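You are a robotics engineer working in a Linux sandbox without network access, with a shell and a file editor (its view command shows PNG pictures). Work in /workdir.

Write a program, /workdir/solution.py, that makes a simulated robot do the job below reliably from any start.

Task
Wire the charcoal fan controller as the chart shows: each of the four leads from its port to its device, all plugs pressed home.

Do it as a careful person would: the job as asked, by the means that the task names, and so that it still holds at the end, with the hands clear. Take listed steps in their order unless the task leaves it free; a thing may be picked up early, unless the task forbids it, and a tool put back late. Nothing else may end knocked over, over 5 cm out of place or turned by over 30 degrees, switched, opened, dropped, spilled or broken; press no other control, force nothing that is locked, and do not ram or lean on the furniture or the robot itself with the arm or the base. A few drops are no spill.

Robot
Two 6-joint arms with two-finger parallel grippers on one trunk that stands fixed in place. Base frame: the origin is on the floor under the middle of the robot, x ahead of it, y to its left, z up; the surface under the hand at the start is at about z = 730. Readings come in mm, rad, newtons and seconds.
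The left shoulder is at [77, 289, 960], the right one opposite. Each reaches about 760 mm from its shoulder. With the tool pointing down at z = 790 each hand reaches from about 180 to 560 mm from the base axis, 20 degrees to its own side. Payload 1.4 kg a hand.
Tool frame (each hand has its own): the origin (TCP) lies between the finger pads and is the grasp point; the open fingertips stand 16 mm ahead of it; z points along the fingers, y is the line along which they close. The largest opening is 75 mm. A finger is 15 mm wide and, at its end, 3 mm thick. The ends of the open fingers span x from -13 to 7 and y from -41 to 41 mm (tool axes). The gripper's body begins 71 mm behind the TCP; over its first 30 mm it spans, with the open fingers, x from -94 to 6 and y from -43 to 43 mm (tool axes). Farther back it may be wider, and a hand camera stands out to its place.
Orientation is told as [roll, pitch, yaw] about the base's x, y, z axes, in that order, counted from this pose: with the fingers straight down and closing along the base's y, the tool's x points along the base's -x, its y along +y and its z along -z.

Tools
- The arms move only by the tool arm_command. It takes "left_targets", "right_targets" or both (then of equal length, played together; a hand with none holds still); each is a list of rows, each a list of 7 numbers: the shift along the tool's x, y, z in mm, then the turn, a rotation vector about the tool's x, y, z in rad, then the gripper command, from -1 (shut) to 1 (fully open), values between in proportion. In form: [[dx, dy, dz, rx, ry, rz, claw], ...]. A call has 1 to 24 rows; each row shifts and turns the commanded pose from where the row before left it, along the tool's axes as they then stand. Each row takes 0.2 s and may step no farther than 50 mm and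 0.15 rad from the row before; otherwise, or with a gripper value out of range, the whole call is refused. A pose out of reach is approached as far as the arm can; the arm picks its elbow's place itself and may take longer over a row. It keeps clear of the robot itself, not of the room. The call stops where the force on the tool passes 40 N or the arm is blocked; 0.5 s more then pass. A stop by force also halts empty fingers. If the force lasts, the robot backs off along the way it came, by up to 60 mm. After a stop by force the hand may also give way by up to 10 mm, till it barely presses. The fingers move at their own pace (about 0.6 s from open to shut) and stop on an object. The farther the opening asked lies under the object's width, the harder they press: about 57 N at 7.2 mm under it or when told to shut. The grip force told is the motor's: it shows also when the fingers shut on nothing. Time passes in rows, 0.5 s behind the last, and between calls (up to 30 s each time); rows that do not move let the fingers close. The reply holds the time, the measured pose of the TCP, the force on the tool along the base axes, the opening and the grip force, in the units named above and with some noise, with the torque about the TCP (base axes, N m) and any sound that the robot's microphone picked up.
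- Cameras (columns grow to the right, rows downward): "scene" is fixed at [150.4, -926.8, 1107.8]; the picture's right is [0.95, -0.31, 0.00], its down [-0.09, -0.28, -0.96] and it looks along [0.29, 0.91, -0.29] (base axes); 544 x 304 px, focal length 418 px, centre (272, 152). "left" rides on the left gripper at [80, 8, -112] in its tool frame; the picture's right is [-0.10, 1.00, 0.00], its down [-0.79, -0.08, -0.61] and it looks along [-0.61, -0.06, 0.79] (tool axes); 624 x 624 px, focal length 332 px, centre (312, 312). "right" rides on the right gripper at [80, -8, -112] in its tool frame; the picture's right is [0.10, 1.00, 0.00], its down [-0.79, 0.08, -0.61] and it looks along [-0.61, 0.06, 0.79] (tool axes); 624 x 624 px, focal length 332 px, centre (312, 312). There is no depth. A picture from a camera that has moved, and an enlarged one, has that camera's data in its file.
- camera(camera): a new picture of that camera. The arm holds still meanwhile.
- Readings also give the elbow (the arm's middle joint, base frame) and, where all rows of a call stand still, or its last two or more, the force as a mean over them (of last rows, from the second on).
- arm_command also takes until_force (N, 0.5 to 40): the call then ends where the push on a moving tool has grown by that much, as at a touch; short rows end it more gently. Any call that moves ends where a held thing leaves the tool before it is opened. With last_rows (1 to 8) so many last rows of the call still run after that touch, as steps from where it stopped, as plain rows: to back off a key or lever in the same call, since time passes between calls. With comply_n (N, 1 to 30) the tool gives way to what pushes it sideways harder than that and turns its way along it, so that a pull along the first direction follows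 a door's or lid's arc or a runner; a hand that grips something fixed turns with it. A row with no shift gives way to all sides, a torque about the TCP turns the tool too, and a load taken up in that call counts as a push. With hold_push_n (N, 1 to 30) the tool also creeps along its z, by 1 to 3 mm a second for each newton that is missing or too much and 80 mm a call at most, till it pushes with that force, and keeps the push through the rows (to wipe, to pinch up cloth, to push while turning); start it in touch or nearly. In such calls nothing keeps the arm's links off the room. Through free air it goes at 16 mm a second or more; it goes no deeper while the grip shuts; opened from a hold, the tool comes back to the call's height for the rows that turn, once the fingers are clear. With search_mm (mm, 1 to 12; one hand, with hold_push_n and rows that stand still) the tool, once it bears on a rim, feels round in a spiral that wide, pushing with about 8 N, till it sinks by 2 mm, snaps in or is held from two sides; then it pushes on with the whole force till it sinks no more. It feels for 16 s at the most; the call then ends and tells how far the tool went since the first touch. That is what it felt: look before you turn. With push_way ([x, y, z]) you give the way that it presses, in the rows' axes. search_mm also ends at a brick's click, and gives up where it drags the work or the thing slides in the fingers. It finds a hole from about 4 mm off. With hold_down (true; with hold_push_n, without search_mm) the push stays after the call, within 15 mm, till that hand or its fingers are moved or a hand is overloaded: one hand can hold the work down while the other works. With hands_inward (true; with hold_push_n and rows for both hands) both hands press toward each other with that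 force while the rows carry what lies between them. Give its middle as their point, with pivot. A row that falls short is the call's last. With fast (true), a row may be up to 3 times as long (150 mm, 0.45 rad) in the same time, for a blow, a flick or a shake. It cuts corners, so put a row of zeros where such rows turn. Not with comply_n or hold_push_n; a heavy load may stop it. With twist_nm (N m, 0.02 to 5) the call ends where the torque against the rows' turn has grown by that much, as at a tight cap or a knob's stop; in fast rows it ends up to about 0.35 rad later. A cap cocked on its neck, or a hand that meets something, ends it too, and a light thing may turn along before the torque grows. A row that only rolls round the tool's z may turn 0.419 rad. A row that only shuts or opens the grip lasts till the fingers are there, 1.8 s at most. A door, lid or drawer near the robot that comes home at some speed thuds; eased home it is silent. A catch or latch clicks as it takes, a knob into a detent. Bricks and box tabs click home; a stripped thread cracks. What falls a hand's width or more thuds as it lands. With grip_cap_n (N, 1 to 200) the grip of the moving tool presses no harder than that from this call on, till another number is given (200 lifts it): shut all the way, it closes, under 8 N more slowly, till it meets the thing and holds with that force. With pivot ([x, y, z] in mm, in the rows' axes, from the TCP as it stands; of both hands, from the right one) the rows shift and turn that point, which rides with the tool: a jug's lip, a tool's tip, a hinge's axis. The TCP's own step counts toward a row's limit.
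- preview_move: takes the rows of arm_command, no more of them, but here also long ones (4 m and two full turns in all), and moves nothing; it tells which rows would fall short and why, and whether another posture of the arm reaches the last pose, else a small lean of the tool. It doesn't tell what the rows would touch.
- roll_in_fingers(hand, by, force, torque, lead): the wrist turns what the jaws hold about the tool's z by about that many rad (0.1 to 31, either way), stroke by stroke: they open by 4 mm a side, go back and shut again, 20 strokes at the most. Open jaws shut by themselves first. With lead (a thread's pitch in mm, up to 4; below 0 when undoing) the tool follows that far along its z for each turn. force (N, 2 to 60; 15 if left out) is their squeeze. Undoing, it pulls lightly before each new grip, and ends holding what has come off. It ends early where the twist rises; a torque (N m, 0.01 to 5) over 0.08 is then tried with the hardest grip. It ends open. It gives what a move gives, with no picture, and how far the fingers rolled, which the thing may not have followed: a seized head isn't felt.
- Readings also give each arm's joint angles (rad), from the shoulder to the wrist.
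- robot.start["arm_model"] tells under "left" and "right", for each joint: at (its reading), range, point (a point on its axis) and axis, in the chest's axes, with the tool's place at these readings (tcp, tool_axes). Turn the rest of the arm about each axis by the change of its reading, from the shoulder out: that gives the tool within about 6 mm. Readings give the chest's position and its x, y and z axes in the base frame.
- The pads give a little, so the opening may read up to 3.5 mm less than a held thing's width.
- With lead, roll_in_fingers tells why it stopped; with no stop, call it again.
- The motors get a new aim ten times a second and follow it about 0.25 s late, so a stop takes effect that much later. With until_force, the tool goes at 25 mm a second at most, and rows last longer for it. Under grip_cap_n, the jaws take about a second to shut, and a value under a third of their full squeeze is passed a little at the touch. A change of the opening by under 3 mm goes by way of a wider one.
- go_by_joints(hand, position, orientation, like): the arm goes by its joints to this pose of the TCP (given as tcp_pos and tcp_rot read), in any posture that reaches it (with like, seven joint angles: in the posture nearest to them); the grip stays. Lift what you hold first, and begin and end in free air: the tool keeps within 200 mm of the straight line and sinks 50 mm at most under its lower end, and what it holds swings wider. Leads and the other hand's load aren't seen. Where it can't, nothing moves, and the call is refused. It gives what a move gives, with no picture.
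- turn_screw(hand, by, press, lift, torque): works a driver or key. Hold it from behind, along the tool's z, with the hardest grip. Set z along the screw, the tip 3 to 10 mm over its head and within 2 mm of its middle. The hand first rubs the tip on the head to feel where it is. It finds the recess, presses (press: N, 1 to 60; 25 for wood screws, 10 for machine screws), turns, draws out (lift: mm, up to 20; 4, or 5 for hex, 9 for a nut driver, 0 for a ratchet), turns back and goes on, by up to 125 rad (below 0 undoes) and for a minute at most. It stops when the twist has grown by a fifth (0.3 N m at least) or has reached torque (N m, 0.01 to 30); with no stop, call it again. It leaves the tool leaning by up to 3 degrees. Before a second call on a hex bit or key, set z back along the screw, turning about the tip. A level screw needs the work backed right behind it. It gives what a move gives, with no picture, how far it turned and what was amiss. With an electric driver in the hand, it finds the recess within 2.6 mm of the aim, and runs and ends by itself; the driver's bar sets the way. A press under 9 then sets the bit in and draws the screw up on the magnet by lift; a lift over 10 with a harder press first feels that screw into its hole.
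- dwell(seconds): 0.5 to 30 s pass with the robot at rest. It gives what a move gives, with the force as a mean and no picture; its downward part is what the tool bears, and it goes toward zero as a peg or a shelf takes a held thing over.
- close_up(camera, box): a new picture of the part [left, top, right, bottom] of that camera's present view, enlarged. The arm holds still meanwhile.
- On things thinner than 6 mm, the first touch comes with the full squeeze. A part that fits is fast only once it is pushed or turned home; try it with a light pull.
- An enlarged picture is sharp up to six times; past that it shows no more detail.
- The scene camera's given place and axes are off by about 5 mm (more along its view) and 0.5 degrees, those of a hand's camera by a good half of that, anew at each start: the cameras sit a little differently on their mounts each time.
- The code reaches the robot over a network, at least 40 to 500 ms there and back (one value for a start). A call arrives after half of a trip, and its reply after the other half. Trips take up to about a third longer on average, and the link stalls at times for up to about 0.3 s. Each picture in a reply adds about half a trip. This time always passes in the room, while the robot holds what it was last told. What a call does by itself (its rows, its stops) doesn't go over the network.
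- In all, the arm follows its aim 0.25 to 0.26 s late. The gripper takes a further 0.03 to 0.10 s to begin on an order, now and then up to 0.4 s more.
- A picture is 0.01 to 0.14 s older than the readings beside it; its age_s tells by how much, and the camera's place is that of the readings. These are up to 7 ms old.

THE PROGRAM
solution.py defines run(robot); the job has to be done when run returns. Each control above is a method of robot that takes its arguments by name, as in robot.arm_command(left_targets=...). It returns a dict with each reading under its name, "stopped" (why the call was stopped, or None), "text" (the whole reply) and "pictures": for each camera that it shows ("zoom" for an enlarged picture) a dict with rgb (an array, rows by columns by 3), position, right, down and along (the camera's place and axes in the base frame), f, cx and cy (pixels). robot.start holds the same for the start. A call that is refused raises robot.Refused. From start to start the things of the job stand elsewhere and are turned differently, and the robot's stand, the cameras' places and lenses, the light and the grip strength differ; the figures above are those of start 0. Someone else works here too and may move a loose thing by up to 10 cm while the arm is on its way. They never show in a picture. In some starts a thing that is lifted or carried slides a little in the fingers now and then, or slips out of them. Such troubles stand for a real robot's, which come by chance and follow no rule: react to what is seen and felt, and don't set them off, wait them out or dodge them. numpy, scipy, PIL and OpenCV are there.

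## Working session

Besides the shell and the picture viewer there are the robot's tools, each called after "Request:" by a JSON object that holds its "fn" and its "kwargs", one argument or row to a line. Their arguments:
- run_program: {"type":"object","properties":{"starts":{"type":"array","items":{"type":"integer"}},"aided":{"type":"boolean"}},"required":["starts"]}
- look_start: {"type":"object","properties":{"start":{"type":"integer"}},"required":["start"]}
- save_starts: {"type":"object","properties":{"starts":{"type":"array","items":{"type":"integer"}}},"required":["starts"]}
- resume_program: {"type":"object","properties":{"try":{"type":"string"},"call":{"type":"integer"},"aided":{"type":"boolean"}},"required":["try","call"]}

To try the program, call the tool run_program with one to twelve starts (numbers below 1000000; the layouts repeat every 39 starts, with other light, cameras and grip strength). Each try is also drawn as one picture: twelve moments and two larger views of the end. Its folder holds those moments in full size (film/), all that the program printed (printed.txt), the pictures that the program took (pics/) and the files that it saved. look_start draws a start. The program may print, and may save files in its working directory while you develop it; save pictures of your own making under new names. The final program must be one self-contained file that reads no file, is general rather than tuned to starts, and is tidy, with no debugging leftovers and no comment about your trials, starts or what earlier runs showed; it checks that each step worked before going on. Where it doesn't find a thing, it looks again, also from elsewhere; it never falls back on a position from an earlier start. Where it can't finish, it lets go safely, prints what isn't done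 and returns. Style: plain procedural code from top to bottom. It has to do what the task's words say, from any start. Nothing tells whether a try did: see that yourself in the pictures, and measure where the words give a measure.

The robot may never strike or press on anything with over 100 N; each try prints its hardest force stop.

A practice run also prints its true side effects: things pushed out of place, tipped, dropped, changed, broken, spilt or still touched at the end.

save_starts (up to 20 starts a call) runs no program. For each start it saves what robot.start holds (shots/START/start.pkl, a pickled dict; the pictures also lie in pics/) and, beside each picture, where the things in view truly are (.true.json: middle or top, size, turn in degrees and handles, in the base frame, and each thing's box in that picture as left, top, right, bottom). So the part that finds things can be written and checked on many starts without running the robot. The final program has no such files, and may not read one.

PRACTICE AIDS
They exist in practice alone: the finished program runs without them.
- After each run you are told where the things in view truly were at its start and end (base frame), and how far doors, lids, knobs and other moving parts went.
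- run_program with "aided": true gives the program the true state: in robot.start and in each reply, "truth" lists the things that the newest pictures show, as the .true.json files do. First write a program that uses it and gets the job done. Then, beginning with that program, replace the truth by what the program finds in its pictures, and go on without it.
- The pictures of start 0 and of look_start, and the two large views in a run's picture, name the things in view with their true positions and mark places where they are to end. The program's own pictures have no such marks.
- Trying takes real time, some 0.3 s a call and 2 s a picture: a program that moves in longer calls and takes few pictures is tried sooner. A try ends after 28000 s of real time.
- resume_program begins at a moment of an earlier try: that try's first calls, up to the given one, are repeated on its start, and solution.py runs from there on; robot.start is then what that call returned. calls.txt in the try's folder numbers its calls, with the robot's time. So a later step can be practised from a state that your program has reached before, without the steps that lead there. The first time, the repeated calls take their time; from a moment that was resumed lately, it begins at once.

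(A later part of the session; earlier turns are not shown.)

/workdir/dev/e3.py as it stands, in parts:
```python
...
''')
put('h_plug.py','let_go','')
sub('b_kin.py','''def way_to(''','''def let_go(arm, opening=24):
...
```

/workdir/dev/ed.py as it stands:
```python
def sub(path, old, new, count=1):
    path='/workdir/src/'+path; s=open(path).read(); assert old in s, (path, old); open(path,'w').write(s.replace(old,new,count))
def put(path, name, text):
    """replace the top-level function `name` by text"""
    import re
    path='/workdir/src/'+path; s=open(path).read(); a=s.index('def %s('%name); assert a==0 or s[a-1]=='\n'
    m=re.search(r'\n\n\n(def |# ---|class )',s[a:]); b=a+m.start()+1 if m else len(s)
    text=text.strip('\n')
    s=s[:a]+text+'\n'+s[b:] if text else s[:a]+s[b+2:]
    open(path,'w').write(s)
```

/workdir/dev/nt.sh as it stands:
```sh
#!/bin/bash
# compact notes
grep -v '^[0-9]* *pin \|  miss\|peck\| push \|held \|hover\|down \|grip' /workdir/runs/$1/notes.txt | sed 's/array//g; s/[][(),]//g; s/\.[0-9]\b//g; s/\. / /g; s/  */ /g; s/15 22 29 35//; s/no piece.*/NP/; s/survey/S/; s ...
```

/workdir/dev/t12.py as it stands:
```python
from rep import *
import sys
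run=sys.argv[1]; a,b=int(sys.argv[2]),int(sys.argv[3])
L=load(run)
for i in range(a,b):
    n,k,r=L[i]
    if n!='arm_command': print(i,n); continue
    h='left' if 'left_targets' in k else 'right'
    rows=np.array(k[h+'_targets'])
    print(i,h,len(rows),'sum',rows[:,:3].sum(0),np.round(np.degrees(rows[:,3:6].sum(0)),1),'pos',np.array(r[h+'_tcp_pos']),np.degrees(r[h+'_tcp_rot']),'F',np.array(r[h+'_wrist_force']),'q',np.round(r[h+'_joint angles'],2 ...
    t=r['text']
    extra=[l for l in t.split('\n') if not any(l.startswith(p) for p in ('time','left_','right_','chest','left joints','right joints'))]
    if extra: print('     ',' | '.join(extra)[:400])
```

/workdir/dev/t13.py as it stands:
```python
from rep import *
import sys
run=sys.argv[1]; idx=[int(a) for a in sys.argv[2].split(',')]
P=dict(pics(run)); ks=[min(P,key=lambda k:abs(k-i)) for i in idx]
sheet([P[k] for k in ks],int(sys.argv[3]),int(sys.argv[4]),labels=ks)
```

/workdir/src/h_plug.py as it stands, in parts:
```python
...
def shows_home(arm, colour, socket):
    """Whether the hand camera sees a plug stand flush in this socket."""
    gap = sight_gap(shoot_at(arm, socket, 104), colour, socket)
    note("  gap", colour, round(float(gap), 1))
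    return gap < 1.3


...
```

```bash
cd /workdir/dev; cat > e.py <<'E'
from ed import *
sub('h_plug.py',"return gap < 1.3","return gap < 1.5")
E
python e.py; cd ..; ./build.sh y1; cat dev/y1.py; rm -rf dev/src_025; cp -r src dev/src_025; df -h /workdir | tail -1; du -sh runs
```

```text
_run = run; _R = [None]; _F = open('notes.txt', 'w')
def note(*a):
    print(_R[0].n, *a, file=_F); _F.flush()
_mb = make_bench
def make_bench(s):
    b = _mb(s); _R.append(b); return b
def run(robot):
    robot = _R[0] = Logged(robot); t0 = time.time(); _run(robot); note('real', round(time.time() - t0))
class Cap(BaseException): pass
_tr = take_reply
def take_reply(arm, reply):
    _tr(arm, reply)
    if reply['time'] > 1300: raise Cap()
_run2 = run
def print(*a, **k):
    import builtins
    if 'file' in k: return builtins.print(*a, **k)
    note('PRINT', *a)
    if str(a[0]).startswith('No'): builtins.print(*a)
def run(robot):
    try: _run2(robot)
    except Cap: note('CAP'); import builtins; builtins.print('CAP', sorted(set(_R[1].sockets) - _R[1].seated))
/dev/vda        252G   23G   59G  28% /
20G	runs
```

Request:
{"fn": "run_program", "kwargs": {
  "starts": [2,4,18,25,13,1,10,11,14,15,16,19],
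  "aided": true
}}

```text
start 2: the program ran to its end; ended at 889 s after 647 calls; force stops 0; side effects: none; picture: runs/025_start2/film.png
truly, at the start (base frame, mm): red lead middle [311.0, -489.0, 732.0]; red plug middle [452.0, -438.0, 736.0], turned -79.0 degrees; red plug middle [461.0, -486.0, 736.0], turned -79.0 degrees; black lead middle [309.0, 280.0, 733.0]; black plug middle [437.0, 357.0, 736.0], turned -67.0 degrees; black plug middle [452.0, 311.0, 736.0], turned -69.0 degrees; yellow lead middle [382.0, -327.0, 732.0]; yellow plug middle [527.0, -276.0, 736.0], turned -90.0 degrees; yellow plug middle [527.0, -324.0, 736.0], turned -90.0 degrees; blue lead middle [413.0, 221.0, 732.0]; blue plug middle [558.0, 204.0, 736.0], turned -106.0 degrees; blue plug middle [547.0, 157.0, 736.0], turned -106.0 degrees; caddy knob middle [282.0, 615.0, 758.0], turned -90.0 degrees; table caddy middle [392.0, 655.0, 761.0], turned -90.0 degrees
truly, at the end (base frame, mm): red lead middle [302.0, -135.0, 801.0]; red plug middle [430.0, -150.0, 771.0], turned -74.0 degrees; red plug middle [285.0, -20.0, 777.0], turned -14.0 degrees; black lead middle [304.0, 64.0, 784.0]; black plug middle [285.0, -60.0, 779.0], turned -151.0 degrees; black plug middle [430.0, 90.0, 783.0], turned -106.0 degrees; yellow lead middle [302.0, -215.0, 786.0]; yellow plug middle [430.0, -240.0, 771.0], turned -105.0 degrees; yellow plug middle [285.0, -100.0, 777.0], turned -15.0 degrees; blue lead middle [304.0, -20.0, 782.0]; blue plug middle [285.0, -141.0, 779.0], turned -150.0 degrees; blue plug middle [430.0, -25.0, 779.0], turned -106.0 degrees; caddy knob middle [282.0, 615.0, 758.0], turned -90.0 degrees; table caddy middle [392.0, 655.0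, 761.0], turned -90.0 degrees

start 4: the program ran to its end; ended at 690 s after 509 calls; force stops 0; side effects: none; picture: runs/025_start4/film.png
truly, at the start (base frame, mm): red lead middle [446.0, -317.0, 733.0]; red plug middle [585.0, -375.0, 736.0], turned -123.0 degrees; red plug middle [559.0, -416.0, 736.0], turned -123.0 degrees; black lead middle [587.0, 229.0, 732.0]; black plug middle [724.0, 284.0, 736.0], turned -78.0 degrees; yellow lead middle [381.0, -247.0, 733.0]; yellow plug middle [531.0, -262.0, 736.0], turned -105.0 degrees; yellow plug middle [518.0, -308.0, 736.0], turned -106.0 degrees; blue lead middle [377.0, 276.0, 732.0]; caddy knob middle [332.0, 665.0, 758.0], turned -90.0 degrees; table caddy middle [442.0, 705.0, 761.0], turned -90.0 degrees
truly, at the end (base frame, mm): red lead middle [344.0, -81.0, 799.0]; red plug middle [480.0, -100.0, 771.0], turned -74.0 degrees; red plug middle [335.0, 30.0, 777.0], turned -45.0 degrees; black lead middle [331.0, 94.0, 784.0]; black plug middle [480.0, 140.0, 784.0], turned -75.0 degrees; black plug middle [335.0, -10.0, 779.0], turned -75.0 degrees; yellow lead middle [358.0, -168.0, 787.0]; yellow plug middle [480.0, -190.0, 771.0], turned -104.0 degrees; yellow plug middle [335.0, -50.0, 777.0], turned -44.0 degrees; blue lead middle [347.0, 43.0, 801.0]; blue plug middle [335.0, -90.0, 779.0], turned -91.0 degrees; blue plug middle [480.0, 25.0, 779.0], turned -76.0 degrees; table caddy middle [442.0, 705.0, 761.0], turned -90.0 degrees

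start 18: the program ran to its end; ended at 785 s after 527 calls; force stops 0; side effects: none; picture: runs/025_start18/film.png
truly, at the start (base frame, mm): red lead middle [419.0, -323.0, 733.0]; red plug middle [567.0, -318.0, 736.0], turned -94.0 degrees; red plug middle [565.0, -366.0, 736.0], turned -98.0 degrees; black lead middle [532.0, 347.0, 732.0]; black plug middle [659.0, 422.0, 736.0], turned -69.0 degrees; black plug middle [677.0, 376.0, 736.0], turned -69.0 degrees; yellow lead middle [469.0, -249.0, 734.0]; yellow plug middle [617.0, -244.0, 736.0], turned -79.0 degrees; blue lead middle [457.0, 238.0, 732.0]; blue plug middle [576.0, 327.0, 736.0], turned -63.0 degrees; blue plug middle [598.0, 284.0, 736.0], turned -63.0 degrees; caddy knob middle [432.0, 715.0, 758.0], turned -90.0 degrees
truly, at the end (base frame, mm): red lead middle [466.0, -27.0, 800.0]; red plug middle [580.0, -50.0, 771.0], turned -105.0 degrees; red plug middle [435.0, 80.0, 777.0], turned 166.0 degrees; black lead middle [450.0, 149.0, 785.0]; black plug middle [435.0, 40.0, 779.0], turned -15.0 degrees; black plug middle [580.0, 190.0, 783.0], turned -106.0 degrees; yellow lead middle [429.0, -91.0, 775.0]; yellow plug middle [435.0, 0.0, 777.0], turned 105.0 degrees; yellow plug middle [580.0, -140.0, 771.0], turned -106.0 degrees; blue lead middle [445.0, 66.0, 792.0]; blue plug middle [435.0, -40.0, 779.0], turned -76.0 degrees; blue plug middle [580.0, 75.0, 779.0], turned -76.0 degrees

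start 25: the program ran to its end; ended at 764 s after 609 calls; force stops 0; side effects: none; picture: runs/025_start25/film.png
truly, at the start (base frame, mm): red lead middle [419.0, -250.0, 733.0]; red plug middle [568.0, -250.0, 736.0], turned -101.0 degrees; red plug middle [563.0, -298.0, 736.0], turned -97.0 degrees; black lead middle [427.0, 505.0, 732.0]; black plug middle [575.0, 519.0, 736.0], turned -94.0 degrees; black plug middle [571.0, 471.0, 736.0], turned -94.0 degrees; yellow lead middle [492.0, -210.0, 734.0]; yellow plug middle [611.0, -121.0, 736.0], turned -70.0 degrees; yellow plug middle [636.0, -163.0, 736.0], turned -61.0 degrees; blue lead middle [474.0, 373.0, 732.0]; wiring chart middle [761.0, 90.0, 863.0], turned -89.0 degrees
truly, at the end (base frame, mm): red lead middle [370.0, 10.0, 790.0]; red plug middle [480.0, 0.0, 771.0], turned -103.0 degrees; red plug middle [335.0, 130.0, 778.0], turned -14.0 degrees; black lead middle [350.0, 204.0, 784.0]; black plug middle [335.0, 90.0, 779.0], turned -11.0 degrees; black plug middle [480.0, 240.0, 783.0], turned -105.0 degrees; yellow lead middle [366.0, -34.0, 774.0]; yellow plug middle [480.0, -90.0, 771.0], turned -105.0 degrees; yellow plug middle [335.0, 50.0, 777.0], turned -147.0 degrees; blue lead middle [345.0, 107.0, 789.0]; blue plug middle [480.0, 125.0, 779.0], turned -106.0 degrees; blue plug middle [335.0, 10.0, 779.0], turned -141.0 degrees

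start 13: the program ran to its end; ended at 1027 s after 706 calls; force stops 0; side effects: none; picture: runs/025_start13/film.png
truly, at the start (base frame, mm): red lead middle [387.0, -441.0, 732.0]; red plug middle [527.0, -387.0, 736.0], turned -78.0 degrees; red plug middle [537.0, -434.0, 736.0], turned -78.0 degrees; black lead middle [621.0, 196.0, 751.0]; black plug middle [759.0, 226.0, 736.0], turned -85.0 degrees; yellow lead middle [538.0, -248.0, 732.0]; yellow plug middle [656.0, -151.0, 736.0], turned -79.0 degrees; yellow plug middle [665.0, -198.0, 736.0], turned -79.0 degrees; blue lead middle [491.0, 299.0, 732.0]; blue plug middle [637.0, 280.0, 736.0], turned -107.0 degrees; blue plug middle [623.0, 234.0, 736.0], turned -107.0 degrees; caddy knob middle [382.0, 665.0, 758.0], turned -90.0 degrees; table caddy middle [492.0, 705.0, 761.0], turned -90.0 degrees
truly, at the end (base frame, mm): red lead middle [387.0, -95.0, 801.0]; red plug middle [530.0, -100.0, 771.0], turned -74.0 degrees; red plug middle [385.0, 30.0, 781.0], turned -104.0 degrees; black lead middle [403.0, 82.0, 785.0]; black plug middle [530.0, 140.0, 784.0], turned -107.0 degrees; black plug middle [385.0, -10.0, 779.0], turned -136.0 degrees; yellow lead middle [408.0, -133.0, 795.0]; yellow plug middle [385.0, -50.0, 777.0], turned -104.0 degrees; yellow plug middle [530.0, -190.0, 771.0], turned -75.0 degrees; blue lead middle [392.0, 11.0, 791.0]; blue plug middle [385.0, -90.0, 779.0], turned -46.0 degrees; blue plug middle [530.0, 25.0, 779.0], turned -106.0 degrees; table caddy middle [492.0, 705.0, 761.0], turned -90.0 degrees

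start 1: the program ran to its end; ended at 672 s after 486 calls; force stops 0; side effects: none; picture: runs/025_start1/film.png
truly, at the start (base frame, mm): red lead middle [294.0, -392.0, 734.0]; red plug middle [441.0, -422.0, 736.0], turned 80.0 degrees; red plug middle [420.0, -464.0, 736.0], turned 63.0 degrees; black lead middle [474.0, 201.0, 732.0]; yellow lead middle [380.0, -314.0, 732.0]; yellow plug middle [526.0, -274.0, 736.0], turned -83.0 degrees; yellow plug middle [529.0, -322.0, 736.0], turned -84.0 degrees; blue lead middle [402.0, 155.0, 733.0]; blue plug middle [532.0, 224.0, 736.0], turned -70.0 degrees; blue plug middle [548.0, 178.0, 736.0], turned -72.0 degrees; caddy knob middle [282.0, 615.0, 758.0], turned -90.0 degrees; table caddy middle [392.0, 655.0, 761.0], turned -90.0 degrees
truly, at the end (base frame, mm): red lead middle [301.0, -131.0, 805.0]; red plug middle [430.0, -150.0, 771.0], turned 106.0 degrees; red plug middle [285.0, -20.0, 777.0], turned -59.0 degrees; black lead middle [304.0, 33.0, 803.0]; black plug middle [285.0, -60.0, 779.0], turned -16.0 degrees; black plug middle [430.0, 90.0, 783.0], turned 74.0 degrees; yellow lead middle [302.0, -216.0, 787.0]; yellow plug middle [430.0, -240.0, 771.0], turned -75.0 degrees; yellow plug middle [285.0, -100.0, 777.0], turned -29.0 degrees; blue lead middle [300.0, -28.0, 789.0]; blue plug middle [285.0, -140.0, 779.0], turned -106.0 degrees; blue plug middle [430.0, -25.0, 779.0], turned -105.0 degrees; caddy knob middle [282.0, 615.0, 758.0], turned -90.0 degrees; table caddy middle [392.0, 655.0, 761.0], turned -90.0 degrees

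start 10: the program ran to its end; ended at 1303 s after 759 calls; force stops 0; side effects: fc black lead a is still touched; picture: runs/025_start10/film.png
truly, at the start (base frame, mm): red lead middle [448.0, -272.0, 732.0]; red plug middle [591.0, -318.0, 736.0], turned -117.0 degrees; red plug middle [569.0, -361.0, 736.0], turned -117.0 degrees; black lead middle [485.0, 337.0, 732.0]; black plug middle [618.0, 300.0, 736.0], turned -99.0 degrees; black plug middle [611.0, 252.0, 736.0], turned -99.0 degrees; yellow lead middle [418.0, -127.0, 733.0]; blue lead middle [312.0, 314.0, 732.0]; blue plug middle [460.0, 325.0, 736.0], turned -95.0 degrees; blue plug middle [455.0, 277.0, 736.0], turned -95.0 degrees; caddy knob middle [282.0, 715.0, 758.0], turned -90.0 degrees; table caddy middle [392.0, 755.0, 761.0], turned -90.0 degrees
truly, at the end (base frame, mm): red lead middle [309.0, -33.0, 796.0]; red plug middle [430.0, -50.0, 771.0], turned 76.0 degrees; black lead middle [417.0, 357.0, 733.0]; black plug middle [559.0, 326.0, 736.0], turned -92.0 degrees; black plug middle [532.0, 452.0, 736.0], turned -32.0 degrees; yellow lead middle [385.0, -143.0, 749.0]; yellow plug middle [561.0, -128.0, 736.0], turned -91.0 degrees; yellow plug middle [430.0, -140.0, 771.0], turned -61.0 degrees; blue lead middle [302.0, 70.0, 795.0]; blue plug middle [285.0, -40.0, 779.0], turned -180.0 degrees; blue plug middle [430.0, 75.0, 779.0], turned -76.0 degrees; wiring chart middle [708.0, 12.0, 863.0], turned -90.0 degrees
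CAP [('black', 'device'), ('black', 'port'), ('yellow', 'port')]

start 11: the program ran to its end; ended at 860 s after 643 calls; force stops 0; side effects: none; picture: runs/025_start11/film.png
truly, at the start (base frame, mm): red lead middle [575.0, -381.0, 732.0]; red plug middle [715.0, -326.0, 736.0], turned -78.0 degrees; red plug middle [725.0, -373.0, 736.0], turned -78.0 degrees; black lead middle [460.0, 378.0, 732.0]; black plug middle [606.0, 351.0, 736.0], turned -110.0 degrees; black plug middle [590.0, 305.0, 736.0], turned -110.0 degrees; yellow lead middle [440.0, -274.0, 732.0]; yellow plug middle [581.0, -214.0, 736.0], turned -90.0 degrees; yellow plug middle [581.0, -262.0, 736.0], turned -90.0 degrees; blue lead middle [428.0, 245.0, 732.0]; caddy knob middle [332.0, 665.0, 758.0], turned -90.0 degrees; table caddy middle [442.0, 705.0, 761.0], turned -90.0 degrees
truly, at the end (base frame, mm): red lead middle [383.0, -96.0, 800.0]; red plug middle [335.0, 30.0, 777.0], turned 136.0 degrees; red plug middle [480.0, -100.0, 771.0], turned 76.0 degrees; black lead middle [349.0, 112.0, 784.0]; black plug middle [335.0, -10.0, 779.0], turned -45.0 degrees; black plug middle [480.0, 140.0, 783.0], turned -105.0 degrees; yellow lead middle [362.0, -142.0, 782.0]; yellow plug middle [335.0, -50.0, 778.0], turned -30.0 degrees; yellow plug middle [480.0, -190.0, 771.0], turned -105.0 degrees; blue lead middle [351.0, 27.0, 788.0]; blue plug middle [335.0, -90.0, 779.0], turned -121.0 degrees; blue plug middle [480.0, 25.0, 779.0], turned -76.0 degrees; caddy knob middle [332.0, 665.0, 758.0], turned -90.0 degrees; table caddy middle [442.0, 705.0, 761.0], turned -90.0 degrees

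start 14: the program ran to its end; ended at 1174 s after 895 calls; force stops 0; side effects: none; picture: runs/025_start14/film.png
truly, at the start (base frame, mm): red lead middle [342.0, -357.0, 732.0]; red plug middle [488.0, -319.0, 736.0], turned -85.0 degrees; red plug middle [492.0, -367.0, 736.0], turned -85.0 degrees; black lead middle [309.0, 361.0, 733.0]; black plug middle [423.0, 455.0, 736.0], turned -61.0 degrees; black plug middle [441.0, 424.0, 736.0], turned -53.0 degrees; yellow lead middle [462.0, -177.0, 732.0]; yellow plug middle [574.0, -101.0, 736.0], turned -125.0 degrees; yellow plug middle [547.0, -140.0, 736.0], turned -125.0 degrees; blue lead middle [330.0, 303.0, 734.0]; blue plug middle [473.0, 334.0, 736.0], turned -65.0 degrees; blue plug middle [471.0, 273.0, 736.0], turned -91.0 degrees
truly, at the end (base frame, mm): red lead middle [311.0, -45.0, 779.0]; red plug middle [430.0, -50.0, 771.0], turned -74.0 degrees; red plug middle [285.0, 80.0, 777.0], turned 75.0 degrees; black lead middle [307.0, 163.0, 791.0]; black plug middle [285.0, 40.0, 779.0], turned -166.0 degrees; black plug middle [431.0, 189.0, 784.0], turned -161.0 degrees; yellow lead middle [334.0, -87.0, 768.0]; yellow plug middle [285.0, 0.0, 777.0], turned -177.0 degrees; yellow plug middle [430.0, -140.0, 771.0], turned 79.0 degrees; blue lead middle [299.0, 74.0, 792.0]; blue plug middle [285.0, -40.0, 779.0], turned -150.0 degrees; blue plug middle [429.0, 75.0, 780.0], turned -106.0 degrees; caddy knob middle [282.0, 715.0, 758.0], turned -90.0 degrees; table caddy middle [392.0, 755.0, 761.0], turned -90.0 degrees

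start 15: the program ran to its end; ended at 1301 s after 1090 calls; force stops 0; side effects: fc red lead b is still touched; fc red lead is still touched; picture: runs/025_start15/film.png
truly, at the start (base frame, mm): red lead middle [455.0, -437.0, 733.0]; red plug middle [604.0, -419.0, 736.0], turned -92.0 degrees; red plug middle [602.0, -467.0, 736.0], turned -93.0 degrees; black lead middle [391.0, 271.0, 734.0]; black plug middle [535.0, 301.0, 736.0], turned -87.0 degrees; black plug middle [538.0, 253.0, 736.0], turned -88.0 degrees; yellow lead middle [417.0, -411.0, 733.0]; yellow plug middle [538.0, -336.0, 736.0], turned -74.0 degrees; yellow plug middle [572.0, -379.0, 736.0], turned -68.0 degrees; blue lead middle [416.0, 236.0, 733.0]; blue plug middle [563.0, 203.0, 736.0], turned -113.0 degrees; blue plug middle [537.0, 159.0, 736.0], turned -99.0 degrees; caddy knob middle [282.0, 615.0, 758.0], turned -90.0 degrees; table caddy middle [392.0, 655.0, 761.0], turned -90.0 degrees
truly, at the end (base frame, mm): red lead middle [315.0, -132.0, 805.0]; red plug middle [284.0, -18.0, 782.0], turned -89.0 degrees; black lead middle [295.0, 77.0, 788.0]; black plug middle [284.0, -60.0, 780.0], turned -150.0 degrees; black plug middle [430.0, 90.0, 783.0], turned 105.0 degrees; yellow lead middle [314.0, -214.0, 779.0]; yellow plug middle [285.0, -100.0, 777.0], turned 55.0 degrees; blue lead middle [302.0, -39.0, 785.0]; blue plug middle [430.0, -25.0, 779.0], turned -76.0 degrees; table caddy middle [392.0, 655.0, 761.0], turned -90.0 degrees; wiring chart middle [709.0, -94.0, 863.0], turned -88.0 degrees
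CAP [('red', 'port')]

start 16: the program ran to its end; ended at 789 s after 577 calls; force stops 0; side effects: none; picture: runs/025_start16/film.png
truly, at the start (base frame, mm): red lead middle [353.0, -449.0, 731.0]; red plug middle [467.0, -352.0, 736.0], turned -58.0 degrees; red plug middle [493.0, -392.0, 736.0], turned -58.0 degrees; black lead middle [454.0, 413.0, 732.0]; black plug middle [605.0, 399.0, 736.0], turned -124.0 degrees; black plug middle [578.0, 359.0, 736.0], turned -124.0 degrees; yellow lead middle [418.0, -276.0, 732.0]; yellow plug middle [568.0, -286.0, 736.0], turned -103.0 degrees; yellow plug middle [557.0, -333.0, 736.0], turned -103.0 degrees; blue lead middle [401.0, 195.0, 732.0]; caddy knob middle [332.0, 665.0, 758.0], turned -90.0 degrees; table caddy middle [442.0, 705.0, 761.0], turned -90.0 degrees
truly, at the end (base frame, mm): red lead middle [345.0, -88.0, 820.0]; red plug middle [480.0, -100.0, 771.0], turned -104.0 degrees; black lead middle [344.0, 102.0, 796.0]; black plug middle [335.0, -10.0, 779.0], turned -136.0 degrees; black plug middle [480.0, 140.0, 783.0], turned -106.0 degrees; yellow lead middle [356.0, -166.0, 785.0]; yellow plug middle [480.0, -190.0, 771.0], turned -75.0 degrees; yellow plug middle [335.0, -50.0, 777.0], turned -29.0 degrees; blue lead middle [345.0, 22.0, 788.0]; blue plug middle [335.0, -90.0, 779.0], turned -121.0 degrees; blue plug middle [480.0, 25.0, 779.0], turned -76.0 degrees; table caddy middle [442.0, 705.0, 761.0], turned -90.0 degrees

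start 19: the program ran to its end; ended at 679 s after 500 calls; force stops 0; side effects: none; picture: runs/025_start19/film.png
truly, at the start (base frame, mm): red lead middle [551.0, -276.0, 732.0]; red plug middle [701.0, -288.0, 736.0], turned -104.0 degrees; red plug middle [689.0, -335.0, 736.0], turned -104.0 degrees; black lead middle [463.0, 422.0, 732.0]; black plug middle [614.0, 403.0, 736.0], turned -122.0 degrees; black plug middle [588.0, 362.0, 736.0], turned -122.0 degrees; yellow lead middle [415.0, -197.0, 733.0]; yellow plug middle [558.0, -236.0, 736.0], turned -97.0 degrees; blue lead middle [454.0, 283.0, 732.0]; blue plug middle [597.0, 320.0, 736.0], turned -85.0 degrees; blue plug middle [601.0, 272.0, 736.0], turned -85.0 degrees; caddy knob middle [332.0, 715.0, 758.0], turned -90.0 degrees; table caddy middle [442.0, 755.0, 761.0], turned -90.0 degrees
truly, at the end (base frame, mm): red lead middle [352.0, -36.0, 791.0]; red plug middle [335.0, 80.0, 777.0], turned 136.0 degrees; red plug middle [480.0, -50.0, 771.0], turned 106.0 degrees; black lead middle [350.0, 160.0, 796.0]; black plug middle [335.0, 40.0, 779.0], turned -151.0 degrees; black plug middle [480.0, 190.0, 783.0], turned -106.0 degrees; yellow lead middle [356.0, -109.0, 776.0]; yellow plug middle [480.0, -140.0, 771.0], turned -104.0 degrees; yellow plug middle [335.0, 0.0, 777.0], turned -43.0 degrees; blue lead middle [348.0, 73.0, 797.0]; blue plug middle [335.0, -40.0, 779.0], turned -135.0 degrees; blue plug middle [480.0, 75.0, 779.0], turned -106.0 degrees
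```

```bash
cd /workdir/dev; cat nt2.sh; python t27.py 025_start{2,4,18,25,13,1,10,11,14,15,16,19}; grep -H PRINT ../runs/025_*/notes.txt | cut -c9-150
```

```text
#!/bin/bash
# shorter notes: up to the first review
bash /workdir/dev/nt.sh $1 $2 $3 | sed -E "s/ \| [0-9]+ (ring|standing|inner|spot|laid) [^|]*[^| ]//g; s/'//g; s/ \| [0-9]+ room ([0-9]+)[.0-9]* tilt ([0-9]+|None)[^|]*[^| ]/ r\1 t\2/g; s/ \| [0-9]+ aim ([0-9.]+)[^|]*[^| ]/ a\1/g; s/ \| [0-9]+ pinched ([0-9]+) ([0-9]+)/ p\1,\2/g; s/home [0-9]+ //g; s/  +/ /g; s/PRINT (left|right) hand//g"
025_start2 blud:16N @75 +0.0..+0.0 | blup:16N @124 -0.4..-0.4 | blad:16N @184 +0.0..+0.0 | blap:16N @229 -0.4..-0.4 | yelp:22N @432 +0.6..-0.4 | redd:16N @553 +0.0..+0.0
025_start4 blad:16N @116 +0.0..+1.0 | blap:16N @171 -0.4..-0.4 | blud:16N @222 +0.0..+0.0 | blup:16N @275 -0.4..-0.4 | yeld:16N @334 +0.0..+0.0 | redd:16N @435 +0.0..+0.0 | redp:16N @485 -0.4..-0.4
025_start18 yeld:16N @71 +0.0..+0.0 | yelp:16N @144 -0.4..-0.4 | redd:16N @188 +0.0..+0.0 | redp:16N @241 -0.4..-0.4 | blud:16N @301 +0.0..+0.0 | blup:16N @379 -0.4..-0.4 | blad:16N @449 +0.0..+0.0 | blap:16N @508 -0.4..-0.4
025_start25 yeld:16N @97 +0.0..+0.0 | yelp:16N @144 -0.4..-0.4 | redd:16N @228 +0.0..+0.0 | redp:16N @328 +0.6..+0.6 | blud:16N @416 +0.0..+0.0 | blup:16N @479 -0.4..-0.4 | blad:16N @540 +0.0..+0.0 | blap:16N @590 -0.4..-0.4
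025_start13 blad:22N @112 +1.0..+1.0 | blap:16N @239 -0.4..-0.4 | blud:12N @299 +0.0..+0.0 | blup:16N @345 -0.4..-0.4 | yeld:16N @469 +0.0..+0.0 | yelp:16N @546 -0.4..-0.4 | redd:16N @605 +0.0..+0.0 | redp:19N @672 +3.6..+3.6
025_start1 blud:16N @78 +0.0..+0.0 | blup:16N @144 -0.4..-0.4 | blad:16N @232 +0.0..+0.0 | blap:16N @275 -0.4..-0.4 | yeld:16N @322 +0.0..+0.0 | yelp:22N @370 -0.4..-0.4 | redd:16N @411 +0.0..+0.0 | redp:16N @456 -0.4..-0.4
025_start10 yeld:16N @84 +0.0..+0.0 | redd:16N @527 +0.0..+0.0 | blud:16N @649 +0.0..+0.0 | blup:16N @719 -0.4..-0.4
025_start11 blud:16N @85 +0.0..+0.0 | blup:16N @135 -0.4..-0.4 | blad:16N @186 +0.0..+0.0 | blap:16N @231 -0.4..-0.4 | yelp:16N @462 +0.6..+0.6 | redd:16N @553 +0.0..+0.0 | redp:16N @624 -0.4..-0.4
025_start14 yelp:22N @332 -0.4..-0.4 | redp:22N @464 -0.4..-0.4 | blud:16N @669 +1.0..+1.0 | blup:16N @714 -0.4..-0.4 | blad:16N @824 +0.0..+1.0
025_start15 blud:16N @77 +0.0..+0.0 | blup:16N @129 -0.4..+1.6 | blad:16N @197 +0.0..+0.0 | blap:16N @246 -0.4..+0.6 | yeld:16N @314 +1.0..+1.0 | redd:16N @835 +0.0..+0.0 | redp:22N @896 -0.4..+4.6
025_start16 blud:16N @74 +0.0..+0.0 | blup:16N @118 -0.4..-0.4 | blad:16N @165 +0.0..+0.0 | blap:16N @218 -0.4..-0.4 | yeld:16N @269 +0.0..+0.0 | yelp:16N @408 -0.4..-0.4 | redd:16N @460 +0.0..+0.0 | redp:26N @513 -0.4..-0.4 | redp:16N @553 -0.4..-0.4
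025_start19 yeld:16N @76 +0.0..+0.0 | redp:16N @275 -0.4..-0.4 | blud:16N @333 +0.0..+0.0 | blup:16N @379 -0.4..-0.4 | blad:16N @431 +0.0..+0.0 | blap:16N @481 -0.4..-0.4
025_start1/notes.txt:486 PRINT All four leads are connected.
025_start10/notes.txt:246 PRINT right hand, plug_in: no plug could be taken
025_start10/notes.txt:356 PRINT right hand, plug_in: no plug could be taken
025_start10/notes.txt:485 PRINT right hand, plug_in: no plug could be taken
025_start11/notes.txt:643 PRINT All four leads are connected.
025_start13/notes.txt:706 PRINT All four leads are connected.
025_start14/notes.txt:176 PRINT right hand, plug_in: stopped in row 6 (right hand): the held thing left the tool; the commanded pose is now th
025_start14/notes.txt:473 PRINT right hand, plug_in: stopped in row 4 (right hand): the arm was blocked; the commanded pose is now the measure
025_start14/notes.txt:895 PRINT All four leads are connected.
025_start15/notes.txt:602 PRINT right hand, plug_in: the pin did not find the hole
025_start15/notes.txt:905 PRINT right hand, plug_in: stopped in row 3 (right hand): the arm was blocked; the commanded pose is now the measure
025_start15/notes.txt:996 PRINT right hand, plug_in: the pin did not find the hole
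025_start16/notes.txt:577 PRINT All four leads are connected.
025_start18/notes.txt:527 PRINT All four leads are connected.
025_start19/notes.txt:500 PRINT All four leads are connected.
025_start2/notes.txt:647 PRINT All four leads are connected.
025_start25/notes.txt:609 PRINT All four leads are connected.
025_start4/notes.txt:509 PRINT All four leads are connected.
```

```bash
cd /workdir/dev; bash nt2.sh 025_start13 610 706; echo; echo ---; bash nt2.sh 025_start10 85 760 | cut -c1-2500; cat nt.sh
```

```text
611 == red port 22 t 895 | 614 S red 2 1 145 -398 -60 60 r60 t15 | 672 19 snap 12 | 676 collar 0.64 0 -0 0 | 676 gap red 4 | 676 seen False | 680 review left -35 black device black port blue device blue port red device red port | 681 collar 0.95 0 -0 0 | 681 gap black 1 | 682 collar 0.95 0 -1 0 | 682 gap black 0 | 683 collar 0.79 -0 -0 0 | 683 gap blue 0 | 684 collar 0.59 -0 -3 0 | 684 gap blue 0 | 685 collar 0.62 0 -1 0 | 685 gap red 0 | 686 collar 0.63 0 -1 0 | 686 gap red 4 | 687 collar 0.36 1 -1 0 | 687 gap yellow inf | 688 collar 0 0 -1 0 | 688 gap yellow 7 | 689 review left 0 red port yellow device yellow port | 690 collar 0.81 0 -1 0 | 690 gap red 4 | 691 collar 0.77 2 -2 0 | 691 gap yellow 0 | 692 collar 0.73 1 -1 0 | 692 gap yellow 0 | 693 review left -70 red port | 694 collar 0.54 0 1 0 | 694 gap red 4 | 695 review left -18 red port | 696 collar 0.76 1 -1 0 | 696 gap red 5 | 698 review right -35 red port | 699 collar 0.71 -1 1 0 | 699 gap red 4 | 700 review right 0 red port | 701 collar 0.66 0 0 0 | 701 gap red 4 | 702 review right -70 red port | 703 collar 0.36 -0 0 0 | 703 gap red inf | 704 review right -18 red port | 705 collar 0.43 7 6 0 | 705 gap red 0 | 706 PRINT All four leads are connected. | 706 real 2139

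---
 | 88 collar 0.94 -0 0 0 | 88 gap yellow 0 | 88 seen True
90 == yellow port 22 t 159 | 93 S yellow 2 1 263 -155 -15 60 | 93 F 88 -166 41 30 193 0 -0.84 a0.54 p1,0 | 101 F 75 -176 36 14 209 0 0.77 a0 | 103 F 58 -186 21 6 229 -0 1.12 a0.95 | 115 S yellow 2 1 263 -156 -15 60 | 115 F 96 -192 50 22 193 0 -0.83 a0.98 p3,0 | 124 F 69 -208 11 6 225 -0 -0.78 a1 p2,26 | 140 S yellow 2 1 262 -155 -15 60 | 140 F 134 -210 71 22 185 0 -1.22 a1 p2,0 | 149 F 127 -224 61 14 201 0 -0.79 a0.07 | 151 F 117 -237 41 14 217 0 0.84 a0.12 | 153 F 51 -132 30 6 110 -0 2.38 a0.22 | 167 S yellow 2 1 263 -155 -14 60 | 167 F 114 -217 52 22 197 0 -0.67 a1 | 180 S yellow 2 1 263 -156 -13 60 | 180 F 54 -206 -34 6 269 -0 -0.11 a1 p3,5 | 197 S yellow 2 1 262 -158 -4 60 | 197 F 100 -231 -18 6 221 -0 0.51 a1 p5,13 | 214 S yellow 2 1 261 -157 -4 60 | 214 F 75 -248 -20 6 269 -0 0.12 a0.71 p2,2 | 222 F 131 -241 54 14 205 0 0.64 a0.99 p3,0 | 232 F 98 -255 -13 6 245 -0 1.13 a0 p4,13 | 246  plug_in: no plug could be taken
248 == yellow port 22 t 434 | 251 S yellow 2 1 260 -157 -4 60 | 251 F 138 -218 81 22 181 0 -1.04 a0.97 p1,1 | 261 F 134 -233 68 14 197 0 0.01 a0.05 | 263 F 77 -250 -20 6 265 -0 0.18 a0.74 p3,8 | 278 S yellow 2 1 260 -157 -4 60 | 278 F 120 -218 45 22 189 0 -0.47 a0.94 | 292 S yellow 2 1 261 -159 -4 60 | 292 F 50 -128 13 6 217 -0 -0.93 a0.99 | 306 S yellow 2 1 260 -157 -4 60 | 306 F 62 -212 -6 6 249 -0 0.63 a0.84 | 319 S yellow 1 1 260 -157 -4 60 | 319 F 108 -131 -15 30 157 -0 -0 a0.99 | 332 S yellow 2 1 259 -157 -4 60 | 332 F 78 -216 -15 6 233 -0 -0.07 a0.98 | 346 S yellow 2 1 260 -157 -4 60 | 346 F 99 -221 -7 6 209 -0 0 a1 | 356  plug_in: no plug could be taken
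358 == yellow port 22 t 621 | 361 S yellow 2 1 260 -157 -4 60 | 361 F 104 -218 -8 6 205 -0 -0.49 a1 | 373 S yellow 2 1 260 -157 -4 60 | 373 F 138 -206 60 30 165 0 -0.62 a0.71 p3,4 | 389 S yellow 2 1 258 -155 -3 60 | 389 F 105 -244 -12 6 233 -0 -0.45 a0.99 | 403 S yellow 2 1 259 -157 -4 60 | 403 F 149 -215 100 22 173 0 -0.35 a0.59 | 405 F 120 -249 -6 6 225 -0 -0.23 a0.98 p4,9 | 422 S yellow 2 1 259 -155 -3 60 | 422 F 143 -229 80 14 189 0 -0.45 a1 p1,0 | 432 F 90 -238 -26 6 257 -0 0.74 a0.79 p1,52 | 448 S yellow 2 1 258 -154 -1 60 | 448 F 131 -219 66 22 181 0 -0.25 a1 | 455 pinched 3 | 463 S yellow 2 1 258 -153 -1 60 | 463 F 118 -208 67 22 177 0 -1.03 a1 | 465 F 56 -211 -28 6 253 -0 -0.06 a0.68 p2,1 | 475 F 76 -225 -33 6 229 -0 0.14 a0.79 | 485  plug_in: no plug could be taken
487 == red device 22 t 858 | 491 S red 4 1 189 -265 -6 18 1 186 -289 -18 18 r18 t15 | 527 16 snap 17 | 531 collar 0.95 1 -1 0. | 531 gap red 0 | 531 seen True
533 == red port 22 t 933 | 536 S red 1 1 187 -282 -33 60 r60 t15 | 582 26 False 15 | 600 19 snap 17 | 604 collar 0.88 -0 0 0 | 604 gap red 1 | 604 seen True
609 == blue device 22 t 1057 | 613 S blue 4 1 156 261 -5 42 0.98 161 309 -5 10 r42 t15 | 649 16 snap 11 | 653 collar 0.67 -0 -0 0 | 653 gap blue 0 | 653 seen True
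655 == blue port 22 t 1132 | 658 S blue 3 0.98 162 303 9 12 r11 t15 | 660 F 94 263 42 6 81 0 -2 a0.98 p3,8 | 677 S blue 3 1 173 279 42 60 r60 t15 | 719 16 snap 11 | 723 collar 0.62 0 0 0 | 723 gap blue 0 | 723 seen True
725 == black device 22 t 1246 | 730 S black 5 0.96 319 287 -9 39 | 733 S black 12 0.96 319 287 -9 39 0.96 314 243 -25 37 | 733 F 261 282 -50 6 69 -0 -2.18 a0.95 p3,8 | 749 S black 7 0.92 241 424 58 60 0.96 260 309 -2 60 r60 t15 | 759 CAP
#!/bin/bash
# compact notes
grep -v '^[0-9]* *pin \|  miss\|peck\| push \|held \|hover\|down \|grip' /workdir/runs/$1/notes.txt | sed 's/array//g; s/[][(),]//g; s/\.[0-9]\b//g; s/\. / /g; s/  */ /g; s/15 22 29 35//; s/no piece.*/NP/; s/survey/S/; s/fetch/F/; s/ 6$//' | cut -c1-110 | awk -v a=${2:-0} -v b=${3:-9999} '$1>=a && $1<=b {printf "%s%s", ($2=="=="?"\n":" | "), $0}'; echo
```

```bash
cd /workdir/dev; python t13.py 025_start10 91,92,93,95,113,115,139,178,195,244,317,461 4 380
```

```text
(no output)
```

View /workdir/view/t.png

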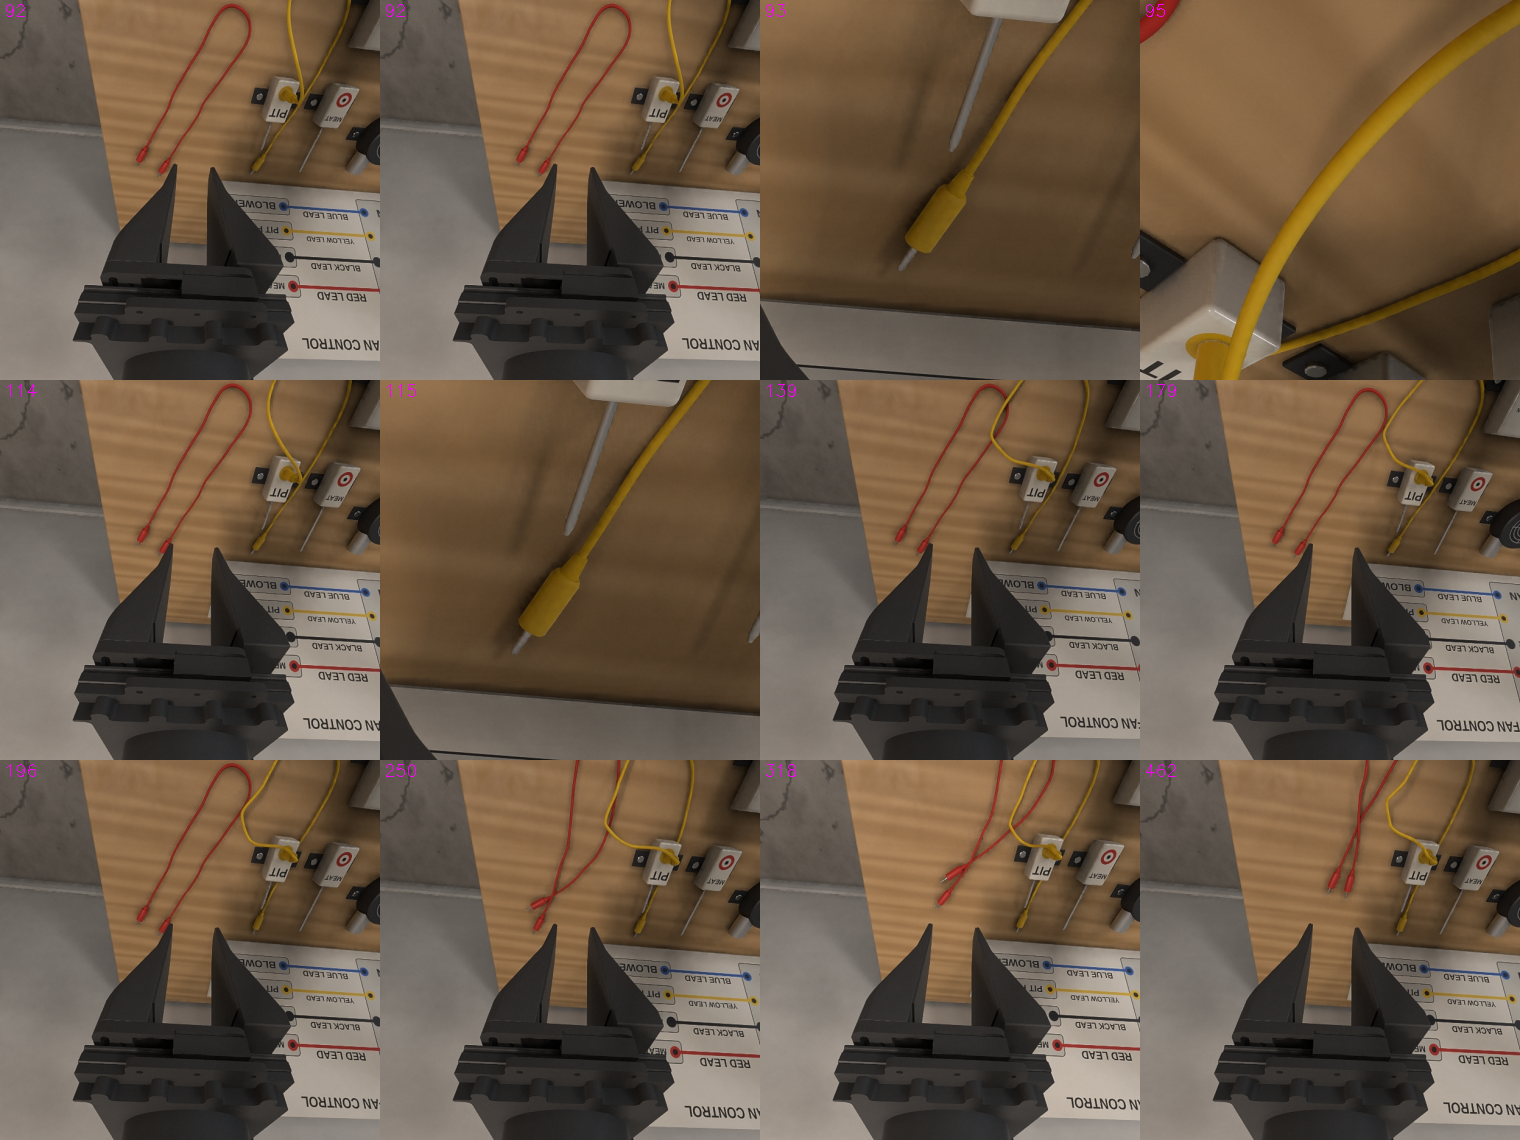

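```bash
cd /workdir/dev; grep -n "survey\|==" ../runs/025_start10/notes.txt | head -5 | cut -c1-200; awk '$1>=292 && $1<=333' ../runs/025_start10/notes.txt | cut -c1-160; python t12.py 025_start10 293 304;  python t12.py 025_start10 320 330; grep -c "pinched" ../runs/025_*/notes.txt; grep -h "pinched\|laid" ../runs/025_*/notes.txt | awk '{printf "%s:%s/%s ", substr($2,1,1),$3,$4}'
```

```text
4:36 == ('yellow', 'device') 22 [15, 22, 29, 35] t 76.6
5:40 survey yellow 4 [(1.0, array([ 248., -199.]), -17, 38), (1.0, array([ 263., -154.]), -17, 39)]
24:90 == ('yellow', 'port') 22 [15, 22, 29, 35] t 159.0
25:93 survey yellow 2 [(1.0, array([ 263., -155.]), -15, 60)]
37:115 survey yellow 2 [(1.0, array([ 263., -156.]), -15, 60)]
292 survey yellow 2 [(1.0, array([ 261., -159.]), -4, 60)]
292 fetch [  50.1 -128.9] 13 6 217.5 -0.0 -0.93
292   spot [ 220. -270.]
294   aim 0.99 0 4 0 2
301 !! stopped in row 1 (right hand): the held thing left the tool; the commanded pose is now the measured  [337.3 -99.7 747.6]
306 survey yellow 2 [(1.0, array([ 260., -157.]), -4, 60)]
306 fetch [  62.9 -212.2] -6 6 249.5 -0.0 0.63
306   spot [ 220. -195.]
308   aim 0.84 0 0 -8 2
314 !! stopped in row 1 (right hand): the held thing left the tool; the commanded pose is now the measured  [ 348.4 -188.   747.4]
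319 survey yellow 1 [(1.0, array([ 260., -157.]), -4, 60)]
319 fetch [ 108.9 -131. ] -15 30 157.5 -0.0 -0.1
319   spot [ 180. -370.]
321   aim 0.99 0 2 0 2
327 !! stopped in row 1 (right hand): the held thing left the tool; the commanded pose is now the measured  [ 386.2 -105.9  748.5]
332 survey yellow 2 [(1.0, array([ 259., -157.]), -4, 60)]
332 fetch [  78.  -216.6] -15 6 233.5 -0.0 -0.07
332   spot [ 220. -195.]
293 right 12 sum [125.3 182.5 149.6] [ -2.2  -5.3 -12.6] pos [339.2 -98.2 809.2] [ 2.  -8.7 10. ] F [0.8 0.2 1. ] q [0.59, 0.47, 0.0, 1.94, 0.58, 1.6, 0.41]
294 close_up
295 right 3 sum [ 6.5  2.7 44.9] [-0.  0.  0.] pos [339.2 -95.6 763.3] [ 1.9 -8.7 10.1] F [ 1.3  1.  -0.1] q [0.6, 0.58, 0.0, 1.98, 0.42, 1.6, 0.41]
296 right 2 sum [ 7.5  0.3 14.6] [-0.1  1.   0.1] pos [333.4 -97.7 747.9] [ 1.6 -7.7 10. ] F [-0.5  0.   1.2] q [0.6, 0.62, 0.0, 2.0, 0.39, 1.6, 0.42]
297 right 1 sum [ -7.7   2.8 -11.7] [-0.8 -1.4 -0.9] pos [333.6 -97.5 750. ] [ 1.6 -7.8 10.4] F [ 1.  -0.4 -1.7] q [0.6, 0.62, 0.0, 2.0, 0.39, 1.6, 0.41]
298 right 1 sum [-2.   1.2 -1.1] [-0.4 -0.5  1. ] pos [336.4 -95.4 753.1] [ 2.  -8.5 10.1] F [ 1.7 -0.3 -1.4] q [0.6, 0.61, 0.0, 2.0, 0.39, 1.6, 0.42]
299 right 4 sum [ 8.6 -3.3 17.9] [ 0.5  1.4 -0.6] pos [336.8 -94.6 747.5] [ 2.3 -8.9 10.1] F [-1.  -1.4  6.2] q [0.6, 0.62, 0.0, 2.01, 0.36, 1.6, 0.42]
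300 right 1 sum [-6.5 -0.1 -6.7] [ 0.1 -1.3  0.4] pos [337.9 -95.7 748.2] [ 2.3 -9.   9.9] F [1.3 0.9 2.4] q [0.6, 0.62, 0.0, 2.01, 0.36, 1.6, 0.42]
301 right 1 sum [0. 0. 0.] [ 0.  0. -0.] pos [337.7 -95.6 748.3] [ 2.2 -9.  10. ] F [-0.4 -0.4  0.9] q [0.6, 0.62, 0.0, 2.01, 0.36, 1.6, 0.42]
      stopped in row 1 (right hand): the held thing left the tool; the commanded pose is now the measured one
302 right 1 sum [0. 0. 0.] [ 0.  0. -0.] pos [337.8 -95.7 748.3] [ 2.2 -9.  10. ] F [ 1.1 -0.3  0.2] q [0.6, 0.62, 0.0, 2.01, 0.36, 1.6, 0.42]
303 right 9 sum [ -13.     5.4 -121.6] [-0.6 -0.3 -0.1] pos [ 330.  -100.6  863.4] [ 2.1 -8.5 10.1] F [ 0.4  0.2 -1.1] q [0.6, 0.34, 0.0, 1.88, 0.77, 1.6, 0.42]
320 right 12 sum [141.  159.5 109.9] [  1.5 -28.1  15.8] pos [392.5 -98.7 820.9] [  5.7 -31.5 -19.1] F [-0.1  0.2  0.6] q [0.62, 0.37, 0.0, 2.1, 0.25, 1.95, 0.85]
321 close_up
322 right 3 sum [23.4 -0.7 38.9] [-0.  0.  0.] pos [393.5 -96.9 773.5] [  5.5 -31.3 -19. ] F [0.9 0.5 1.5] q [0.62, 0.5, 0.0, 2.13, 0.09, 1.95, 0.85]
323 right 2 sum [10.9 -4.  11.8] [ 0.7  0.2 -0.1] pos [389.9 -99.3 757.4] [  4.8 -31.  -18.9] F [-0.1 -1.4  0.4] q [0.63, 0.55, 0.0, 2.15, 0.04, 1.95, 0.86]
324 right 1 sum [-1.2  1.8 -0.5] [ 0.2  0.  -0.1] pos [388.7 -99.5 756.8] [  4.5 -31.  -18.9] F [-1.7 -1.6  0.8] q [0.63, 0.55, 0.0, 2.15, 0.05, 1.96, 0.86]
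325 right 3 sum [ 8.  -3.3  9.9] [-0.1  0.3 -0.7] pos [ 387.2 -100.2  750.6] [  3.8 -30.8 -18.2] F [-2.3 -0.3  7.7] q [0.63, 0.57, 0.0, 2.15, 0.04, 1.96, 0.85]
326 right 1 sum [-1.7 -1.3 -6.6] [ 0.5  0.7 -0.1] pos [ 387.3 -100.2  751. ] [  3.8 -30.8 -18.2] F [-0.1  0.6  2.5] q [0.63, 0.56, 0.0, 2.15, 0.04, 1.96, 0.85]
327 right 1 sum [0. 0. 0.] [ 0. -0. -0.] pos [ 387.1 -101.4  751.5] [  3.5 -30.8 -18.1] F [-1.2 -0.8  1.7] q [0.63, 0.56, 0.0, 2.15, 0.04, 1.96, 0.85]
      stopped in row 1 (right hand): the held thing left the tool; the commanded pose is now the measured one
328 right 1 sum [0. 0. 0.] [ 0. -0. -0.] pos [ 384.  -111.8  751.5] [  0.  -31.2 -16.6] F [-2.2 -1.8  3.8] q [0.63, 0.56, 0.0, 2.15, 0.08, 2.0, 0.84]
329 right 9 sum [ -32.7   -6.2 -112.5] [ 2.6 -0.5 -1. ] pos [ 353.2 -102.2  857. ] [ -0.4 -30.2 -16.1] F [ 0.3 -0.4 -2. ] q [0.7, 0.25, 0.0, 2.07, 0.52, 2.01, 0.92]
../runs/025_start1/notes.txt:3
../runs/025_start10/notes.txt:19
../runs/025_start11/notes.txt:3
../runs/025_start13/notes.txt:8
../runs/025_start14/notes.txt:7
../runs/025_start15/notes.txt:6
../runs/025_start16/notes.txt:0
../runs/025_start18/notes.txt:4
../runs/025_start19/notes.txt:2
../runs/025_start2/notes.txt:0
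../runs/025_start25/notes.txt:4
../runs/025_start4/notes.txt:3
p:5.2/51.0 l:5.5/27.6 p:3.2/7.2 l:3.2/7.6 p:3.2/5.2 l:3.2/5.0 p:1.4/0.1 p:3.2/0.3 p:2.2/26.8 l:3.2/8.7 p:2.2/0.2 p:3.2/5.5 l:3.2/5.5 p:5.0/13.2 l:5.0/13.8 p:2.5/2.4 p:3.2/0.2 p:4.7/13.4 l:5.0/14.7 p:1.8/1.3 p:3.2/8.1 l:3.2/8.0 p:3.2/4.7 p:4.3/9.8 l:2.9/0.1 p:1.4/0.2 p:1.4/52.9 l:3.2/8.9 p:3.2/6.9 l:3.2/7.4 p:2.5/1.0 p:3.2/8.5 l:3.2/9.3 p:3.2/8.8 l:3.2/8.0 p:3.3/9.6 l:3.3/8.9 p:3.0/7.2 l:2.7/7.1 p:3.3/7.5 l:3.3/7.3 p:3.1/0.6 p:3.1/4.9 l:3.1/5.4 p:2.0/0.0 p:3.1/7.7 l:3.1/8.3 p:11.6/11.8 l:11.6/11.5 p:3.4/6.4 l:3.1/5.4 p:3.1/6.0 l:3.1/6.1 p:1.4/57.9 l:3.1/9.0 p:3.1/8.8 l:3.1/8.5 p:3.1/5.5 l:3.1/5.6 p:3.3/4.5 l:3.3/5.1 p:3.3/6.9 l:3.3/7.1 p:3.0/8.4 l:3.0/8.1 p:11.5/11.7 l:11.5/12.0 p:3.1/7.4 l:3.1/7.2 p:5.6/22.7 l:5.6/22.7 p:12.9/7.3 l:12.9/7.2 p:3.0/6.6 l:3.0/7.1 p:11.6/10.9 l:11.6/10.8 p:11.6/18.0 l:11.6/18.5 p:11.2/17.4 l:11.2/17.7 p:3.1/8.3 l:3.1/8.2 p:12.5/9.3 l:11.3/22.1 p:10.9/20.9 l:10.9/21.4 p:3.1/6.3 l:3.1/6.0 p:2.9/8.3 l:2.9/8.0 p:3.2/6.9 l:3.2/7.2 p:3.2/6.6 l:3.2/6.1 p:5.2/23.0 l:5.2/23.2 p:4.5/16.5 l:4.5/15.8 p:4.8/16.5 l:4.8/16.2 p:3.1/8.1 l:3.1/7.4 p:3.1/5.5 l:3.1/6.2 p:11.3/16.5 l:11.3/16.4 
```

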